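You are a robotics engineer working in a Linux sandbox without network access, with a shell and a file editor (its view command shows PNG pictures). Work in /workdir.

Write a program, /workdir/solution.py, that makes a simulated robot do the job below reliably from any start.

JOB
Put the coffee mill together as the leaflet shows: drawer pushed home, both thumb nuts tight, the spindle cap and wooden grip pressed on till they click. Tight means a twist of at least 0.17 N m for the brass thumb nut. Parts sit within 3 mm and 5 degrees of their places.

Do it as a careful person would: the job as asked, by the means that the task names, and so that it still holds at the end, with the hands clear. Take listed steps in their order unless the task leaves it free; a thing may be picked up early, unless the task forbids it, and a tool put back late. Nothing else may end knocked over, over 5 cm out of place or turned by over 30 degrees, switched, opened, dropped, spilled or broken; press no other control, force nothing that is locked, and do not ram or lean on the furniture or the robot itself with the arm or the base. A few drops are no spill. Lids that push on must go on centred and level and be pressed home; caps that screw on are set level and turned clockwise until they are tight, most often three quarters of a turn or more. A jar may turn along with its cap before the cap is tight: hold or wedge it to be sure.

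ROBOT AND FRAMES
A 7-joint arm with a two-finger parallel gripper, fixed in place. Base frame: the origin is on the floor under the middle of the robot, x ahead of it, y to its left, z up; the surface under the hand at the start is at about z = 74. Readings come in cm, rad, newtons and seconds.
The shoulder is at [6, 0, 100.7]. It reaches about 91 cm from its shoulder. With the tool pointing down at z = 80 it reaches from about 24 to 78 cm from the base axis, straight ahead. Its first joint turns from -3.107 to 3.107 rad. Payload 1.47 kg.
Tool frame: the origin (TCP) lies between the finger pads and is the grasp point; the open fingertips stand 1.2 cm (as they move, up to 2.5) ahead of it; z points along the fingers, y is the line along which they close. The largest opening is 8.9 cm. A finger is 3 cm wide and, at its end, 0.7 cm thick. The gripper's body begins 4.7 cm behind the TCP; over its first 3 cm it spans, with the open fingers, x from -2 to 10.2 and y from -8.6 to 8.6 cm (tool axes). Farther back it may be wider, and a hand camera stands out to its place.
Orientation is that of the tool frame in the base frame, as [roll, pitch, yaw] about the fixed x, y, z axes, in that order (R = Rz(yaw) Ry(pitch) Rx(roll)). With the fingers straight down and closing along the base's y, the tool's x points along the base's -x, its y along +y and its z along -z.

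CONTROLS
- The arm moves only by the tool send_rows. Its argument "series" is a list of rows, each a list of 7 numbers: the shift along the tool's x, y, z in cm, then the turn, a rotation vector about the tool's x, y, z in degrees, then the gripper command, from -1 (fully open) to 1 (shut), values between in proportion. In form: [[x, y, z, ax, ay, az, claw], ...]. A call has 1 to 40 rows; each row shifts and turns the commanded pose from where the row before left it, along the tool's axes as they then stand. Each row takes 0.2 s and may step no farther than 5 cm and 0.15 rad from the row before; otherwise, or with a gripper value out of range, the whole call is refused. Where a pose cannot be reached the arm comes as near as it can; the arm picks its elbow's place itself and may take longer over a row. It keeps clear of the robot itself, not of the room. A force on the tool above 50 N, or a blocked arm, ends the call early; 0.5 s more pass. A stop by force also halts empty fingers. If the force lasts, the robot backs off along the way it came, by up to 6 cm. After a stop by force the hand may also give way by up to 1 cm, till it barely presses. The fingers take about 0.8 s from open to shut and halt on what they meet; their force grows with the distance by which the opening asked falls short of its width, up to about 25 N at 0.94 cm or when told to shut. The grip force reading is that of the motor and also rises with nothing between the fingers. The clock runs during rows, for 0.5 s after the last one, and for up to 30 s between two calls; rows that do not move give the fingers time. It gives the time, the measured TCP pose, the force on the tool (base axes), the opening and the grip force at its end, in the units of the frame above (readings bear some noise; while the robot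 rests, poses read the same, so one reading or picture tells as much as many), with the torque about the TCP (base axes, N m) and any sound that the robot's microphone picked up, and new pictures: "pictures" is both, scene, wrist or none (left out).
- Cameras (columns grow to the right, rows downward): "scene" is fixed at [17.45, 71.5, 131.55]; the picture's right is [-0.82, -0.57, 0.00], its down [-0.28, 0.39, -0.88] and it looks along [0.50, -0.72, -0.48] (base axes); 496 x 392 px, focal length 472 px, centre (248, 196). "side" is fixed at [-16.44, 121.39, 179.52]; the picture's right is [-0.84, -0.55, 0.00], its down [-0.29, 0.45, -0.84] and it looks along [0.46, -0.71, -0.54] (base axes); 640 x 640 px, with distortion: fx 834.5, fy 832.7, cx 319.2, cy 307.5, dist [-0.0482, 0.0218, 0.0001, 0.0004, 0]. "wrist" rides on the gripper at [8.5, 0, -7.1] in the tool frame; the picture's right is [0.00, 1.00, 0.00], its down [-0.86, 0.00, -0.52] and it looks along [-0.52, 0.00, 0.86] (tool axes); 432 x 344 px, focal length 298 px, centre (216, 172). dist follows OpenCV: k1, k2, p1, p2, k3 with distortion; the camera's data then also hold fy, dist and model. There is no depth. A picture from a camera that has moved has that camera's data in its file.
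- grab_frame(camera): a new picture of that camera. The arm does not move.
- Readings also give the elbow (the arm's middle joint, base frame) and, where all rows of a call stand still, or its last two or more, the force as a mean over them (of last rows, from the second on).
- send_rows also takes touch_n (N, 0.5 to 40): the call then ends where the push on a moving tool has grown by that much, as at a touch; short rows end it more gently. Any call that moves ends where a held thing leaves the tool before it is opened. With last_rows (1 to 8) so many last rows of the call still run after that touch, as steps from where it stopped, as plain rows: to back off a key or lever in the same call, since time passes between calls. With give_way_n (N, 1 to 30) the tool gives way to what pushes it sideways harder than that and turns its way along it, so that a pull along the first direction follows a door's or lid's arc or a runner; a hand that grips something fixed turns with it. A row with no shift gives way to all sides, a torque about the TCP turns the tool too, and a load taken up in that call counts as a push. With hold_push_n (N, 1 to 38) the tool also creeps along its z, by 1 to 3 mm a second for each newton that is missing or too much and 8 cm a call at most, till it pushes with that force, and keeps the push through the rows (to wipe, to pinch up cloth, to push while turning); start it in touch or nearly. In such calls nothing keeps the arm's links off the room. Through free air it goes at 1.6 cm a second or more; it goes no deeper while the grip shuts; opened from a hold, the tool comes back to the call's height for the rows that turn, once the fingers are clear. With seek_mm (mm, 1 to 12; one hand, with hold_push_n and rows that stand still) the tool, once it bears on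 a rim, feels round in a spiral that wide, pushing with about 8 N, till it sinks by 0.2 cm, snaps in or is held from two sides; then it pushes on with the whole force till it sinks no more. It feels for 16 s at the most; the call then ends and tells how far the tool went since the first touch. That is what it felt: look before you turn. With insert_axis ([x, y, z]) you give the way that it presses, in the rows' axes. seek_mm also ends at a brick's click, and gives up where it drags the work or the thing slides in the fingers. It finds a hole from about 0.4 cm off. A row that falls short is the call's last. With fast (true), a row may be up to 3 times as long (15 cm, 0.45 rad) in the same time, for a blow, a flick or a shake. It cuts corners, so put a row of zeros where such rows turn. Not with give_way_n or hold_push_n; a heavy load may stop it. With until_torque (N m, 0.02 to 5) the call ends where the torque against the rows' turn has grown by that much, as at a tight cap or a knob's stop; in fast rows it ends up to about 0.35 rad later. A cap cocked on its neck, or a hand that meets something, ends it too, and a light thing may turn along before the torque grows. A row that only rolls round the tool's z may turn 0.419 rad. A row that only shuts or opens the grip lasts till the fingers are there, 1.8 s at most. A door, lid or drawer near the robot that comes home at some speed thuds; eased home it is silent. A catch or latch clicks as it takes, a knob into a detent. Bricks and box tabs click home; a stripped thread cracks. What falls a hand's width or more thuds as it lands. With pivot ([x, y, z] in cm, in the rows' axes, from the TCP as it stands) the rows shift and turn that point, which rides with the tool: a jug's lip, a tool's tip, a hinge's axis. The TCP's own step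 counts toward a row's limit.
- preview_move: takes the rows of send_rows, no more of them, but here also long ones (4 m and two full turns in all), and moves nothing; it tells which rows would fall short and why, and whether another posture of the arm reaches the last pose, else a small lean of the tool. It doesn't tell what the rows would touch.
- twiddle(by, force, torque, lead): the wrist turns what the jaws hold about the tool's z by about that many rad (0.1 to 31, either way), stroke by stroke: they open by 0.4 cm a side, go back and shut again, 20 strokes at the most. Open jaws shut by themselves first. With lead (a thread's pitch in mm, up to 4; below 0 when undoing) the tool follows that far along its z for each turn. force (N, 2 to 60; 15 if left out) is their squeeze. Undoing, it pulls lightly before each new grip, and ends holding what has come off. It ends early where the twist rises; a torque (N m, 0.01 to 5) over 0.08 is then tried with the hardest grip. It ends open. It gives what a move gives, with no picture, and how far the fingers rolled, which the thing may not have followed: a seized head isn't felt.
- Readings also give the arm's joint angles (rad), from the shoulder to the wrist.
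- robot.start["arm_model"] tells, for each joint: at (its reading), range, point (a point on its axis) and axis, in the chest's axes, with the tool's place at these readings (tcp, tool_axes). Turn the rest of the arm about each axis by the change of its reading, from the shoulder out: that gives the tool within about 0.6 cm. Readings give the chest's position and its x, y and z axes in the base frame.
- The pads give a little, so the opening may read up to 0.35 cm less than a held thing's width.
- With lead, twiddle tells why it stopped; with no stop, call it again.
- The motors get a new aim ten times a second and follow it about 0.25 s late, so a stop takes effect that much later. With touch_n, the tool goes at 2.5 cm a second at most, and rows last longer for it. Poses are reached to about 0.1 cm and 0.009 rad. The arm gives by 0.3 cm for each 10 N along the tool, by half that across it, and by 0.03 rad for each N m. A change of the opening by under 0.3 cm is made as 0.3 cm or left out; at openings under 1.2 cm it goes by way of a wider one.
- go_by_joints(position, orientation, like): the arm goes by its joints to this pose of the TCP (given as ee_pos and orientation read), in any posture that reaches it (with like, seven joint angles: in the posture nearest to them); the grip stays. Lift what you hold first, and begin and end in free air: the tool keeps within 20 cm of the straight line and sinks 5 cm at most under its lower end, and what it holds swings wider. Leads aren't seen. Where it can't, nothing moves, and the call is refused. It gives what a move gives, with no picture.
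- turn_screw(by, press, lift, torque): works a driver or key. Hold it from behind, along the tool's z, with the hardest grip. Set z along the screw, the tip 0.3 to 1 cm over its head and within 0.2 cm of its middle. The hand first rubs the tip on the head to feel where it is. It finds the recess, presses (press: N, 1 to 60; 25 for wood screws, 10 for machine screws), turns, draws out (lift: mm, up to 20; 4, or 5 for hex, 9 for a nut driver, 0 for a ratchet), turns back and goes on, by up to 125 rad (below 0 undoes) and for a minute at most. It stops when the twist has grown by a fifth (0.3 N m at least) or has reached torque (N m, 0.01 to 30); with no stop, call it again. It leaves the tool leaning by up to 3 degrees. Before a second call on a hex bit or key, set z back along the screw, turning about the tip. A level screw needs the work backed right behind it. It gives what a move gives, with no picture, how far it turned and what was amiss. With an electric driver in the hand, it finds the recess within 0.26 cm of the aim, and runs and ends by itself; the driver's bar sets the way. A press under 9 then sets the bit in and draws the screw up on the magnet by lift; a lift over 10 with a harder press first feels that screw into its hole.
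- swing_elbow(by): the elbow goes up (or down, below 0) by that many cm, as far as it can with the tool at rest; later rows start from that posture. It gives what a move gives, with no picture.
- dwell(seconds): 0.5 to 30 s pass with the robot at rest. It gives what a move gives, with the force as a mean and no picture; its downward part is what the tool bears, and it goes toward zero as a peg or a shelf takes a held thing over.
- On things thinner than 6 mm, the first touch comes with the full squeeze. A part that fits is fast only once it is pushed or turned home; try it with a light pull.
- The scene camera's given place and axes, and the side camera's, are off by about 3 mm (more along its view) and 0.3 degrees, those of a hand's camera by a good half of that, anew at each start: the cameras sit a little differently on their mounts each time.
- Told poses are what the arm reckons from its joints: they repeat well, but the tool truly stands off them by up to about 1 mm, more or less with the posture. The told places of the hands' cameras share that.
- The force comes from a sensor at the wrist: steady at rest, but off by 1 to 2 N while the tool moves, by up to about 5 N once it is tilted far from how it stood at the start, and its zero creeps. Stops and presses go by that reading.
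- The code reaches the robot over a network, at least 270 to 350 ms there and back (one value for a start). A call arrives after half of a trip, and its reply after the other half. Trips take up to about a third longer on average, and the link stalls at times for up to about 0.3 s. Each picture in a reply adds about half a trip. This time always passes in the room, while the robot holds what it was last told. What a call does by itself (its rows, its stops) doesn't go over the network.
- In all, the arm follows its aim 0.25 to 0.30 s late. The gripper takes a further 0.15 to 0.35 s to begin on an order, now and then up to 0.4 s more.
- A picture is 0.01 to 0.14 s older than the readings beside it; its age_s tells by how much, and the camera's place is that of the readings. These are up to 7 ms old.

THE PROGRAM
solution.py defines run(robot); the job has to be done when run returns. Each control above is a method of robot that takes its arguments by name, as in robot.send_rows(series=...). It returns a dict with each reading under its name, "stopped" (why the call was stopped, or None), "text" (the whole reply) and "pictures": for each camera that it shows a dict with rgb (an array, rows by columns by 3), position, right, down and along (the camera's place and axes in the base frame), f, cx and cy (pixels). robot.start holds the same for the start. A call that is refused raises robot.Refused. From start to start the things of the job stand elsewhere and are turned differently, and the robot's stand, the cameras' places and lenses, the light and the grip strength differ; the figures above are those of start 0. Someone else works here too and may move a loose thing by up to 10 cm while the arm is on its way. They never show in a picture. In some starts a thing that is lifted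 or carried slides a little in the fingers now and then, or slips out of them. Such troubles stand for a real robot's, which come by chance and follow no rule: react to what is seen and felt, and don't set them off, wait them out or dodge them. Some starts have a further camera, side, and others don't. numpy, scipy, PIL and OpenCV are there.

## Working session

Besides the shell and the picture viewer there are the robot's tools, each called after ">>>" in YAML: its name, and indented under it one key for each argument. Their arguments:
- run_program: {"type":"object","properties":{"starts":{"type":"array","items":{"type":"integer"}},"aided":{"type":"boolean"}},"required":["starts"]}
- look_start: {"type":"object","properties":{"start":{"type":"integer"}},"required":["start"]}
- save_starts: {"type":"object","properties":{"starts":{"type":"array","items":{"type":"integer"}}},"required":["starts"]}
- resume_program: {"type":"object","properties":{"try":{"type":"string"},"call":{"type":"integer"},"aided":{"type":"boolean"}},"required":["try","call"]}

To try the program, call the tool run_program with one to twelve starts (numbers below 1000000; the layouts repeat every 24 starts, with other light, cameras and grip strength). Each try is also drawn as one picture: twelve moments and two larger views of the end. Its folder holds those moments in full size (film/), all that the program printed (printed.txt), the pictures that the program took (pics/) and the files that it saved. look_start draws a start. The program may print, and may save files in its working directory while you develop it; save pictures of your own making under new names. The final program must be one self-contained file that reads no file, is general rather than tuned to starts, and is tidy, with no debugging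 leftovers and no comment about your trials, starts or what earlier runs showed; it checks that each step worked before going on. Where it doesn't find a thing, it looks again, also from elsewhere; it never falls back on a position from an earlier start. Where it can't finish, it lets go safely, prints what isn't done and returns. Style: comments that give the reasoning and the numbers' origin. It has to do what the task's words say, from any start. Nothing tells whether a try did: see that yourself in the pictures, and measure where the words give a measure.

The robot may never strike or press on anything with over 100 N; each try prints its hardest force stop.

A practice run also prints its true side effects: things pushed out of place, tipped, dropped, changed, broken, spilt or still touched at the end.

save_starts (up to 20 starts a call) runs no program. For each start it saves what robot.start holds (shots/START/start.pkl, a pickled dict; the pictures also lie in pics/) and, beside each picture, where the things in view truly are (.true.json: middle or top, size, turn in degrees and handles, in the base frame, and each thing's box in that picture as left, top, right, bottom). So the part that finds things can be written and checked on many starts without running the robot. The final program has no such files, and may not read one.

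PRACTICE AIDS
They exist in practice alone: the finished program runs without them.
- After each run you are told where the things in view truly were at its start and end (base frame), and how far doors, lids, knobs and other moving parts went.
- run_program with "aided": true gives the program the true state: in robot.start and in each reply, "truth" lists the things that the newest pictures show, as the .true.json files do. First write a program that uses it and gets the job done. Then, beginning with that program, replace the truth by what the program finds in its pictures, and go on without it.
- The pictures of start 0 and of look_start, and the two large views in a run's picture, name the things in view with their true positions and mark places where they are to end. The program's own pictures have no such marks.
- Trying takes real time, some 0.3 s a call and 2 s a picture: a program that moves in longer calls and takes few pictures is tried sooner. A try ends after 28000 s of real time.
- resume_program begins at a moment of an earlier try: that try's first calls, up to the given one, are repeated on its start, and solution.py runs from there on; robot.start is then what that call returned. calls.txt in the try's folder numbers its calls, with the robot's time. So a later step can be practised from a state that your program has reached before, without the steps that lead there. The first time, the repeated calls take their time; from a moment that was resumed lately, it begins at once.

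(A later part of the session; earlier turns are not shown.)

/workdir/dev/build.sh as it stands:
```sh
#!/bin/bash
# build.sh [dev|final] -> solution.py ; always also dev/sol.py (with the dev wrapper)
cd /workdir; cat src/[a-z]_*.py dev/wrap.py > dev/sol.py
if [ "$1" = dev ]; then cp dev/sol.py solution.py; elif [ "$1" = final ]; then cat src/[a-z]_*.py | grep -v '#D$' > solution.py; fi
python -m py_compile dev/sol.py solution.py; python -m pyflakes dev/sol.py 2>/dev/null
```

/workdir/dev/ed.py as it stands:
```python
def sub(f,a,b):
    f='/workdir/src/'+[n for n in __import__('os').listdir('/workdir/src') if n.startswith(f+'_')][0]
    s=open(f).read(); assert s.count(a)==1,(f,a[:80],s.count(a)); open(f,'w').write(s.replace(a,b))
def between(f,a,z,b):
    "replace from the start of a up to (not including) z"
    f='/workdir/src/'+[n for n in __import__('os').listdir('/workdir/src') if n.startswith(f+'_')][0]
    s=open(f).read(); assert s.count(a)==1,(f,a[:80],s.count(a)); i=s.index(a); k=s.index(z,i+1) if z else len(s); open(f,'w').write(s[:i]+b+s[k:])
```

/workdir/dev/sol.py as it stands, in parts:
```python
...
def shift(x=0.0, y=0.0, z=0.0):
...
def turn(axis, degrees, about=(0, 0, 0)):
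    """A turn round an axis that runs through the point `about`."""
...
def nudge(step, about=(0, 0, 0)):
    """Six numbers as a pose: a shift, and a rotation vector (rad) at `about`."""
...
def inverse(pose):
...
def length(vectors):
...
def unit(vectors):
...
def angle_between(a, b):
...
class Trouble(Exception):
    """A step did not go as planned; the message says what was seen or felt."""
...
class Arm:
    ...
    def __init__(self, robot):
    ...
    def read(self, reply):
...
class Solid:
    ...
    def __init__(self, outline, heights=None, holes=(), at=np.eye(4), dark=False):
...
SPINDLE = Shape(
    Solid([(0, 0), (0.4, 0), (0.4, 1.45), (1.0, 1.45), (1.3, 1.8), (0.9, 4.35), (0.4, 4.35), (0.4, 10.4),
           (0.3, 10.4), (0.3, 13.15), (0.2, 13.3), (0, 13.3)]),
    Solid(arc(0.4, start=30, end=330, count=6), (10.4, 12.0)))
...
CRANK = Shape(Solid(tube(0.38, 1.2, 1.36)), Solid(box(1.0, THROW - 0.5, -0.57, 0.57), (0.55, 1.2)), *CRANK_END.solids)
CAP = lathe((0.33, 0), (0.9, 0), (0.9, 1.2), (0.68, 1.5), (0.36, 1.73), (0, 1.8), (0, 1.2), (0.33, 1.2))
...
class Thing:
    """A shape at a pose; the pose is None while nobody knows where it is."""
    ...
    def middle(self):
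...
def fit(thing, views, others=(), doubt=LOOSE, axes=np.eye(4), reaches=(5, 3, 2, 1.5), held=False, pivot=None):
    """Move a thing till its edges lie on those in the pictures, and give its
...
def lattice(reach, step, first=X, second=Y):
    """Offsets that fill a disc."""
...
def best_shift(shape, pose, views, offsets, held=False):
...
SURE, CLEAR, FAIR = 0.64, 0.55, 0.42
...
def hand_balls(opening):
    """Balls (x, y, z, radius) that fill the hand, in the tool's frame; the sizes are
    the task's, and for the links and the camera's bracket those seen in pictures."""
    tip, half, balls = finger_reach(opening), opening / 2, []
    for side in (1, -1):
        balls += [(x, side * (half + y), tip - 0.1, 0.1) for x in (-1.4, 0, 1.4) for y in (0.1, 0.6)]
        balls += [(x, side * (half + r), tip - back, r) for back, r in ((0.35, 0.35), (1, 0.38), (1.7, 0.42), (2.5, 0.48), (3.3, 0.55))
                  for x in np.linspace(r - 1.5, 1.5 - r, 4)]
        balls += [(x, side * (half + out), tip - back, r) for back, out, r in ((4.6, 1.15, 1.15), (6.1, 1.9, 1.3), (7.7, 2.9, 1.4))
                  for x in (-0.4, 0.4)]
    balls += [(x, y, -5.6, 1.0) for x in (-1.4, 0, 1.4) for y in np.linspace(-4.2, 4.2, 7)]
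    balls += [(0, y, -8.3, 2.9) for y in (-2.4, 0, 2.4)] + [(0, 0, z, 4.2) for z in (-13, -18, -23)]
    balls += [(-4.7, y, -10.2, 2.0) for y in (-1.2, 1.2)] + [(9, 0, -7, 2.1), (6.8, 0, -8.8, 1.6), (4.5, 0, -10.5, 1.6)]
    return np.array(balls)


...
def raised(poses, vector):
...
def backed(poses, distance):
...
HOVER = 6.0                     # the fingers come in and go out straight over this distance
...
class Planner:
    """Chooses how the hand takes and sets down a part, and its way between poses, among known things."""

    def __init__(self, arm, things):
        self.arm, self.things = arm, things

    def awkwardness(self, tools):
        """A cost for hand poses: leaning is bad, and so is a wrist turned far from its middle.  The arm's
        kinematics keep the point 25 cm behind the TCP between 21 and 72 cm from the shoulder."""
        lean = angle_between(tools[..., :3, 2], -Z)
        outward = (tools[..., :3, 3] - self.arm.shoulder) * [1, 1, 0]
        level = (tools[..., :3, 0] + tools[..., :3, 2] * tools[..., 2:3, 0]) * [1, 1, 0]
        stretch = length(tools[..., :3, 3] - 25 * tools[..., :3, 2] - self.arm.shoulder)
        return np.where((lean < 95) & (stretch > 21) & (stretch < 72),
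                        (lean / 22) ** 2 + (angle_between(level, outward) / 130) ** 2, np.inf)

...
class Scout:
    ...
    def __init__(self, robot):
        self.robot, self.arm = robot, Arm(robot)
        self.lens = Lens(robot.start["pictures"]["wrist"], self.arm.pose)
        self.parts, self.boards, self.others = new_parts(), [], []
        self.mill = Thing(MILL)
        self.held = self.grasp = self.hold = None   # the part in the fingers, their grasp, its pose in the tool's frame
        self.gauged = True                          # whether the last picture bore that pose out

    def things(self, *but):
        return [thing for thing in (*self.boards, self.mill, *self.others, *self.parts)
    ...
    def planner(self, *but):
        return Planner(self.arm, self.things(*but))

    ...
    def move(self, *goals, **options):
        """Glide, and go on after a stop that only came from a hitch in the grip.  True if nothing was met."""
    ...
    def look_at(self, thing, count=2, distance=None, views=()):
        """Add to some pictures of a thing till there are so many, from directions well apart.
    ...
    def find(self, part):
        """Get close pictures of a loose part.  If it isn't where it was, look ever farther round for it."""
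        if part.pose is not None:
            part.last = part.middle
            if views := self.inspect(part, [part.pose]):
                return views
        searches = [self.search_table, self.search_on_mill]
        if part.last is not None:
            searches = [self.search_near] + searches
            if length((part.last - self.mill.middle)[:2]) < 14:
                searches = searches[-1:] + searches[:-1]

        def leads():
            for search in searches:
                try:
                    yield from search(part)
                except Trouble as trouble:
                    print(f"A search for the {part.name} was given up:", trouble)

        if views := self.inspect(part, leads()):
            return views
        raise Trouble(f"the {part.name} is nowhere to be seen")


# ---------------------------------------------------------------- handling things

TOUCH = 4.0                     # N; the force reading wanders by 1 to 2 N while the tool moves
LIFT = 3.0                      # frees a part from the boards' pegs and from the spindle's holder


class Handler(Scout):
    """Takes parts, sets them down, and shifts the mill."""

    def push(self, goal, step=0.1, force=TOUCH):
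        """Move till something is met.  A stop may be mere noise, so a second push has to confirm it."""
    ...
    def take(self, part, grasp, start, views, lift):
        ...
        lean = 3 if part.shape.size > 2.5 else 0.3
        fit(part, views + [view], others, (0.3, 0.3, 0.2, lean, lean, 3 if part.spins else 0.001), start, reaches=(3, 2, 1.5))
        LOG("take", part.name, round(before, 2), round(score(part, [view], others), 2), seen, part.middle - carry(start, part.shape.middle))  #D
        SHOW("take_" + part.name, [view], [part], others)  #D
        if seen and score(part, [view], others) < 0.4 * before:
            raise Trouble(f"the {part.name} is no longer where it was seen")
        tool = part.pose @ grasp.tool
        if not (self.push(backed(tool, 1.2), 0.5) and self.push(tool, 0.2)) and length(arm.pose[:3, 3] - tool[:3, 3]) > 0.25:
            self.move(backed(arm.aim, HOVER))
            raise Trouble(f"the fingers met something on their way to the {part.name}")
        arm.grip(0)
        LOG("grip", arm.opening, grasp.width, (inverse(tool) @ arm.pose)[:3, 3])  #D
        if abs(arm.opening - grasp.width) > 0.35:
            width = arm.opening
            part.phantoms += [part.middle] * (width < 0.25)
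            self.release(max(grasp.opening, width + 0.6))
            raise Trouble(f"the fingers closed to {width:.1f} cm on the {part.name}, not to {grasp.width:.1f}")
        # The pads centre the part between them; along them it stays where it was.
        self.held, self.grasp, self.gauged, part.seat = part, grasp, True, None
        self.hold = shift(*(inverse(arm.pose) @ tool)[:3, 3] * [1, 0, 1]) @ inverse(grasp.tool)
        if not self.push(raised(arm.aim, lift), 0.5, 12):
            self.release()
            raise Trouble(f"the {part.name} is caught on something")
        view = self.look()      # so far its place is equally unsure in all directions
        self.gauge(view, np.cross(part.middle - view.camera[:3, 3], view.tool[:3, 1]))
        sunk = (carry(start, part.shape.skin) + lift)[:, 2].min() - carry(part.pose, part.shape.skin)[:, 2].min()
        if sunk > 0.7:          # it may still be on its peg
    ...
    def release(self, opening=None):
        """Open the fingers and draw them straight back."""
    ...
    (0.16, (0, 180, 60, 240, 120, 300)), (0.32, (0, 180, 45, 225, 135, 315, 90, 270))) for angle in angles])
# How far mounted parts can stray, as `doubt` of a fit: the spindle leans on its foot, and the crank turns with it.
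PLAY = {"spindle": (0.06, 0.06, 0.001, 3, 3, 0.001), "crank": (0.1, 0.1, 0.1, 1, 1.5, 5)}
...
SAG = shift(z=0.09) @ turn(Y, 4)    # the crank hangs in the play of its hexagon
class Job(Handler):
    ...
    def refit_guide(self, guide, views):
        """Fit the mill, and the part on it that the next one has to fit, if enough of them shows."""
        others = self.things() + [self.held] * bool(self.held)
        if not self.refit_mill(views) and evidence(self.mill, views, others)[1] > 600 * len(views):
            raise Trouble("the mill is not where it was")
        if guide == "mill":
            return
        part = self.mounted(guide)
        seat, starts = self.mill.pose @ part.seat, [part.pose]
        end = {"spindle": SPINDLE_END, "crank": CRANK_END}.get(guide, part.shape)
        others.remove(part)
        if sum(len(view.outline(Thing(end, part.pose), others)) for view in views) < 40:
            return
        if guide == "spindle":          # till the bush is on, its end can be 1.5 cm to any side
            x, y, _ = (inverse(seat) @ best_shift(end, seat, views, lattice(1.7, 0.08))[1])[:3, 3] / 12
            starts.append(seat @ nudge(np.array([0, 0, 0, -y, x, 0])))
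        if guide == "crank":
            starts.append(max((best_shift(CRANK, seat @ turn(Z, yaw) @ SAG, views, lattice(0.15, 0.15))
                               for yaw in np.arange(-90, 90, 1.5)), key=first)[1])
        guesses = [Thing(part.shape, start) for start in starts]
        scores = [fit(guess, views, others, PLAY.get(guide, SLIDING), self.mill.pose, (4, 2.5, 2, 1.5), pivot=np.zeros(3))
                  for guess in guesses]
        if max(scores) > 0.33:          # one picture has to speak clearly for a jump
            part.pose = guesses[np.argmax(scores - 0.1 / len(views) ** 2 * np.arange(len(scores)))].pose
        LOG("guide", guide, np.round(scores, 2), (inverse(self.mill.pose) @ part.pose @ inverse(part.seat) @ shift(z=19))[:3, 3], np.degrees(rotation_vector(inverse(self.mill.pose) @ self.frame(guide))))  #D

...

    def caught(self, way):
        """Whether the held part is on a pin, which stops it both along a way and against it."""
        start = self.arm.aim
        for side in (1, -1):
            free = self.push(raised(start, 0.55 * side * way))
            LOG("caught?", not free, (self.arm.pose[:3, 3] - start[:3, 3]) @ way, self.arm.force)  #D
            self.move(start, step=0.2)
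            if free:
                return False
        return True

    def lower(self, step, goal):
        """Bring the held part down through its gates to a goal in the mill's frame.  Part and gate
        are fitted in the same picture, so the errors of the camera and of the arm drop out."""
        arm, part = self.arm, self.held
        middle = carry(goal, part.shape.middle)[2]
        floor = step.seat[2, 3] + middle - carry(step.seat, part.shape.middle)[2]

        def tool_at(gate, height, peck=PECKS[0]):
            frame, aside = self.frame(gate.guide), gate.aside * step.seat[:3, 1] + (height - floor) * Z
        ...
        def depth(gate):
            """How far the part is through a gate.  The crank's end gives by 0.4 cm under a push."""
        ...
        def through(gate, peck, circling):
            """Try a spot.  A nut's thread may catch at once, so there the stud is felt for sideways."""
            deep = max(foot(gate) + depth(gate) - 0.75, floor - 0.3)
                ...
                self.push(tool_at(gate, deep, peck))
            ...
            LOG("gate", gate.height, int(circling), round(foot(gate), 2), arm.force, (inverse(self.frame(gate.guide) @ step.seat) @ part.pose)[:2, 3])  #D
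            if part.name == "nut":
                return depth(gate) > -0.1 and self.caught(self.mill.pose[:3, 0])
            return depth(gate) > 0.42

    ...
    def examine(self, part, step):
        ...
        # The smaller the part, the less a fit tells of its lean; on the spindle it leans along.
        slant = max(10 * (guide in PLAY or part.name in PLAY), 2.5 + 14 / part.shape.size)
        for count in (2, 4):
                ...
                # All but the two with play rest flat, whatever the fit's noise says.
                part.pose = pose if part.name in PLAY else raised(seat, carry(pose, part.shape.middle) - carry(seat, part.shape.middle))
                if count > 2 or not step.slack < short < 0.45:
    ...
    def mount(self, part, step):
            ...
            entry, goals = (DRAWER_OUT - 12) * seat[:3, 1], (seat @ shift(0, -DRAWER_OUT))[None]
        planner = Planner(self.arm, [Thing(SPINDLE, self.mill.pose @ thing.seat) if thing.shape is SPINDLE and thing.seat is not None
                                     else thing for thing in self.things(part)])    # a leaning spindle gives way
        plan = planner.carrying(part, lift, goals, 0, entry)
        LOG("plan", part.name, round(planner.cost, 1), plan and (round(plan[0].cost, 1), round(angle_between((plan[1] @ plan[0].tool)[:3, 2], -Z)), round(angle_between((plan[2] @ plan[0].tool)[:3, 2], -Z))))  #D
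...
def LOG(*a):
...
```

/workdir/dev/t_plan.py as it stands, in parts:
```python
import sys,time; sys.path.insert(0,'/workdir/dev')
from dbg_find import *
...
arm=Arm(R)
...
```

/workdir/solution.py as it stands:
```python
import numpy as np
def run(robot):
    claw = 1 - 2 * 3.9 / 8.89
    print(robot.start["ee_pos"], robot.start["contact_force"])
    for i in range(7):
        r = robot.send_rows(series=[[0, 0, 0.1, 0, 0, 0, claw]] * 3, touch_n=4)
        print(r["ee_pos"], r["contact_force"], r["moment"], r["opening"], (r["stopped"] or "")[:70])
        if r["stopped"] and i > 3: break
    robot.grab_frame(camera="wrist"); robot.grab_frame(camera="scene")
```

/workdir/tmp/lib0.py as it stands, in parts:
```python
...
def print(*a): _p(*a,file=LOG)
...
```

```bash
cd /workdir; export OMP_NUM_THREADS=1 OPENBLAS_NUM_THREADS=1
cat > tmp/e2.py <<'E'
import sys; sys.path.insert(0,'/workdir/dev')
from ed import *
sub('f','''((4.6, 1.15, 1.15), (6.1, 1.9, 1.3), (7.7, 2.9, 1.4))
                  for x in (-0.4, 0.4)]''','''((4.6, 1.15, 1.15), (6.1, 2.1, 1.4), (7.7, 3.0, 1.6))
                  for x in (-0.6, 0.6)]''')
sub('f','''    def __init__(self, arm, things):
        self.arm, self.things = arm, things
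''','''    def __init__(self, arm, things, barred=()):
        self.arm, self.things, self.barred = arm, things, barred
''')
sub('f','''        """A cost for hand poses: leaning is bad, and so is a wrist turned far from its middle.  The arm's
        kinematics keep the point 25 cm behind the TCP between 21 and 72 cm from the shoulder."""''','''        """A cost for hand poses: leaning is bad, and so is a wrist turned far from its middle, or a pose like one
        that has failed.  The arm's kinematics keep the point 25 cm behind the TCP 21 to 72 cm from the shoulder."""''')
sub('f','''        return np.where((lean < 95) & (stretch > 21) & (stretch < 72),
                        (lean / 22) ** 2 + (angle_between(level, outward) / 130) ** 2, np.inf)''','''        failed = sum((length(tools[..., :3, 3] - pose[:3, 3]) < 2.5) & (np.abs(tools[..., :3, 1] @ pose[:3, 1]) > 0.85)
                     for pose in self.barred)
        return np.where((lean < 95) & (stretch > 21) & (stretch < 72),
                        (lean / 22) ** 2 + (angle_between(level, outward) / 130) ** 2 + 5 * failed, np.inf)''')
sub('h','''        self.gauged = True                          # whether the last picture bore that pose out
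''','''        self.gauged = True                          # whether the last picture bore that pose out
        self.barred = []                            # hand poses in which a grasp has failed
''')
sub('h','return Planner(self.arm, self.things(*but))','return Planner(self.arm, self.things(*but), self.barred)')
sub('j','''        planner = Planner(self.arm, [Thing(SPINDLE, self.mill.pose @ thing.seat) if thing.shape is SPINDLE and thing.seat is not None
                                     else thing for thing in self.things(part)])    # a leaning spindle gives way
''','''        planner = self.planner(part)
        planner.things = [Thing(SPINDLE, self.mill.pose @ thing.seat) if thing.shape is SPINDLE and thing.seat is not None
                          else thing for thing in planner.things]   # a leaning spindle gives way
''')
sub('h','''        raise Trouble(f"the {part.name} is nowhere to be seen")''','''        raise Trouble(f"the {part.name} is nowhere to be seen")

    def review(self, thing):
        """Something unforeseen is near a thing.  Someone may have put a part there from up to
        10 cm away, so make sure of each loose one that a look from afar doesn't show in its place."""
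        views = self.look_at(Thing(CAP, shift(*thing.middle)), 3, 34)
        for part in self.parts:
            near = part.pose is not None and length(part.middle - thing.middle) < 15 + part.shape.size + thing.shape.size
            if near and part is not thing and part.seat is None:
                guess = Thing(part.shape, part.pose)
                if fit(guess, views, self.things(part), (0.2, 0.2, 0.2, 1, 1, 1), reaches=(3, 2, 1.5)) < FAIR:
                    LOG("review", part.name)  #D
                    self.find(part)''')
sub('i','''            self.move(backed(arm.aim, HOVER))
            raise Trouble(f"the fingers met something on their way to the {part.name}")
''','''            self.move(backed(arm.aim, HOVER))
            self.barred.append(tool)
            self.review(part)
            raise Trouble(f"the fingers met something on their way to the {part.name}")
''')
sub('i','''            self.release(max(grasp.opening, width + 0.6))
''','''            self.release(max(grasp.opening, width + 0.6))
            if width > grasp.width:
                self.barred.append(tool)
''')
sub('j','''            if part.name == "nut":
                return depth(gate) > -0.1 and self.caught(self.mill.pose[:3, 0])
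''','''            if part.name == "nut" and -0.1 < depth(gate) <= 0.42:
                return self.caught()
''')
between('j','    def caught(self, way):','    def lower(self, step, goal):','''    def caught(self):
        """Whether the held part is on a pin, which stops it to both sides.  It is
        tried the way that the fingers close, since along the pads it could swing."""
        start, way = self.arm.aim, unit(self.arm.aim[:3, 1] * [1, 1, 0])
        for side in (1, -1):
            free = self.push(raised(start, 0.55 * side * way))
            LOG("caught?", not free, (self.arm.pose[:3, 3] - start[:3, 3]) @ way, self.arm.force)  #D
            self.move(start, step=0.2)
            if free:
                return False
        return True

''')
between('j','# How far mounted parts can stray','SAG = ','''WOBBLY = ("spindle", "crank")       # the spindle leans on its foot, and the crank turns with it
''')
between('j','        if guide == "spindle":          # till the bush','        if max(scores) > 0.33:','''        doubt = (0.15, 0.15, 0.001, 0.001, 0.001, 0.001)
        if guide == "spindle":          # till the bush is on, its end can be 1.5 cm to any side
            x, y, _ = (inverse(seat) @ best_shift(end, seat, views, lattice(1.7, 0.08))[1])[:3, 3] / 12
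            starts.append(seat @ nudge(np.array([0, 0, 0, -y, x, 0])))
            doubt = (0.06, 0.06, 0.001, 3, 3, 0.001)
        if guide == "crank":            # one picture can't tell how far it sags
            turned = max((best_shift(CRANK, seat @ turn(Z, yaw) @ SAG, views, lattice(0.15, 0.15))
                          for yaw in np.arange(-90, 90, 1.5)), key=first)[1]
            starts, sag = (starts + [turned], 0.001) if len(views) == 1 else ([turned], 1.5)
            doubt = (0.03, 0.03, 0.001, 0.001, sag, 5)
        guesses = [Thing(part.shape, start) for start in starts]
        scores = [fit(guess, views, others, doubt, self.mill.pose, (4, 2.5, 2, 1.5), pivot=np.zeros(3)) for guess in guesses]
''')
sub('j','10 * (guide in PLAY or part.name in PLAY)','10 * (guide in WOBBLY or part.name in WOBBLY)')
sub('j','pose if part.name in PLAY else','pose if part.name in WOBBLY else')
E
python tmp/e2.py; grep -n "PLAY\|SLIDING" src/*.py; bash dev/build.sh; cat dev/t_plan.py; grep -n "^FAIR\|^SURE\|^CLEAR\|FAIR," src/*.py
```

```text
import sys,time; sys.path.insert(0,'/workdir/dev')
from dbg_find import *
import geo
class R: start=geo.start(0)
arm=Arm(R)
def describe(tool):
    return f"{angle_between(tool[:3,2],-Z):.0f}"
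only=sys.argv[1].split(',')
for l in map(int,sys.argv[2:]):
    d=pickle.load(open(f'/workdir/tmp/world{l}.pkl','rb')); fixed=[Thing(s,p) for s,p in zip((LEFT_BOARD,RIGHT_BOARD,MILL,LEAFLET),d[2])]
    if 'parts' not in globals(): parts=new_parts()
    for p,q in zip(parts,d[3]): p.pose=q; p.mounted=False
    mill=fixed[2]; mill.pose=shift(56,(fixed[0].pose[1,3]+fixed[1].pose[1,3])/2,74)@turn(Z,-90); out=[]; T0=time.time()
    for st in STEPS:
        p=[p for p in parts if p.name==st.name and not p.mounted][0]
        seat=mill.pose@st.seat
        if st.name in only or only==['all']:
            P=Planner(arm,fixed+[x for x in parts if x is not p])
            if st.gates: entry=(st.gates[0].height-st.seat[2,3]+2.2)*Z; G=p.alike(raised(seat,(st.proud+st.drop)*Z))
            else: entry,G=(DRAWER_OUT - 12) * seat[:3, 1], (seat @ shift(0, -DRAWER_OUT))[None]
            c=P.carrying(p,3*Z,G,0,entry)
            out.append(f'{st.name} NONE' if c is None else f'{st.name} c{P.cost:.1f} g{c[0].cost:.1f} {describe(c[1]@c[0].tool)}>{describe(c[2]@c[0].tool)}')
        p.pose=seat; p.mounted=True
    print(l,' | '.join(out),flush=True)
src/e_find.py:279:SURE, CLEAR, FAIR = 0.64, 0.55, 0.42
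src/h_scout.py:213:        best = FAIR, None, None
```

```bash
cd /workdir; export OMP_NUM_THREADS=1 OPENBLAS_NUM_THREADS=1
(python dev/t_plan.py all $(seq 0 11) > tmp/p1.txt 2>&1 &  python dev/t_plan.py all $(seq 12 23) > tmp/p2.txt 2>&1; wait)
cat tmp/p1.txt tmp/p2.txt | python -c "
import sys,re
for l in sys.stdin:
    a=l.strip().split(' ',1)
    if not a[0].isdigit(): print(l); continue
    print(a[0],[x for x in a[1].split(' | ') if 'NONE' in x or float(re.search(r' c([\d.]+)',x)[1])>9])"
```

```text
0 ['drawer NONE', 'lid c10.2 g5.2 30>30', 'grip c12.7 g0.7 60>30']
1 ['grip c20.6 g0.9 14>75']
2 ['drawer c9.6 g1.4 30>30', 'grip c12.6 g0.9 59>30']
3 ['grip NONE']
4 ['pillar c16.7 g3.3 45>45', 'grip c20.9 g1.5 16>75']
5 ['pillar c16.5 g3.6 57>30', 'cap c15.5 g3.0 41>45', 'grip c15.5 g3.0 63>30']
6 ['drawer c18.0 g3.3 42>45', 'grip c16.4 g1.5 22>60']
7 ['grip c12.0 g1.1 41>45']
8 ['drawer NONE', 'grip NONE']
9 ['grip c12.9 g1.1 44>45']
10 ['drawer NONE', 'grip c13.0 g1.1 44>45']
Traceback (most recent call last):

  File "/workdir/dev/t_plan.py", line 21, in <module>

    c=P.carrying(p,3*Z,G,0,entry)

  File "/workdir/dev/sol.py", line 1284, in carrying

    put, goal = self.cheapest(grasp, goals @ grasp.tool, puts[number], entry, most - grasp.cost - takes[number].min())

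                ~~~~~~~~~~~~~^^^^^^^^^^^^^^^^^^^^^^^^^^^^^^^^^^^^^^^^^^^^^^^^^^^^^^^^^^^^^^^^^^^^^^^^^^^^^^^^^^^^^^^^^

  File "/workdir/dev/sol.py", line 1253, in cheapest

    numbers = numbers[np.argsort(rough := costs[numbers] + self.crowding(tools[numbers, None], grasp.opening))]

                                                           ~~~~~~~~~~~~~^^^^^^^^^^^^^^^^^^^^^^^^^^^^^^^^^^^^^

  File "/workdir/dev/sol.py", line 1235, in crowding

    gaps = clearance(posed(poses, hand_balls(opening)), self.things, limit=1.5).min(1)

           ~~~~~~~~~^^^^^^^^^^^^^^^^^^^^^^^^^^^^^^^^^^^^^^^^^^^^^^^^^^^^^^^^^^^

  File "/workdir/dev/sol.py", line 1140, in clearance

    middle, half = thing.middle, np.abs(thing.pose[:3, :3]) @ (thing.shape.bounds[1] - thing.shape.middle)

                   ^^^^^^^^^^^^

  File "/workdir/dev/sol.py", line 492, in middle

    return carry(self.pose, self.shape.middle)

  File "/workdir/dev/sol.py", line 55, in carry

    return np.asarray(points, float) @ pose[:3, :3].T + pose[:3, 3]

                                       ~~~~^^^^^^^^

TypeError: 'NoneType' object is not subscriptable

12 ['grip NONE']
13 ['drawer NONE', 'grip c17.4 g1.1 28>60']
14 ['drawer NONE', 'grip c10.7 g0.2 29>45']
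15 ['burr NONE', 'grip c15.8 g3.0 56>30']
16 ['burr c18.1 g7.5 30>45', 'cap NONE', 'grip c12.8 g1.4 60>30']
17 ['drawer NONE', 'grip NONE']
18 ['grip c12.7 g0.8 43>45']
19 ['grip c15.6 g0.6 31>60']
20 ['grip c14.0 g0.8 45>45']
21 ['grip c12.7 g1.1 42>45']
22 ['cap c10.7 g2.6 32>30', 'grip c14.8 g2.3 45>45']
23 ['nut NONE', 'grip c16.2 g1.3 31>60']
```

```bash
cd /workdir; rm -f dev/resume.txt; bash dev/build.sh dev; python -c "import ast;ast.parse(open('solution.py').read())"
```

```text
(no output)
```

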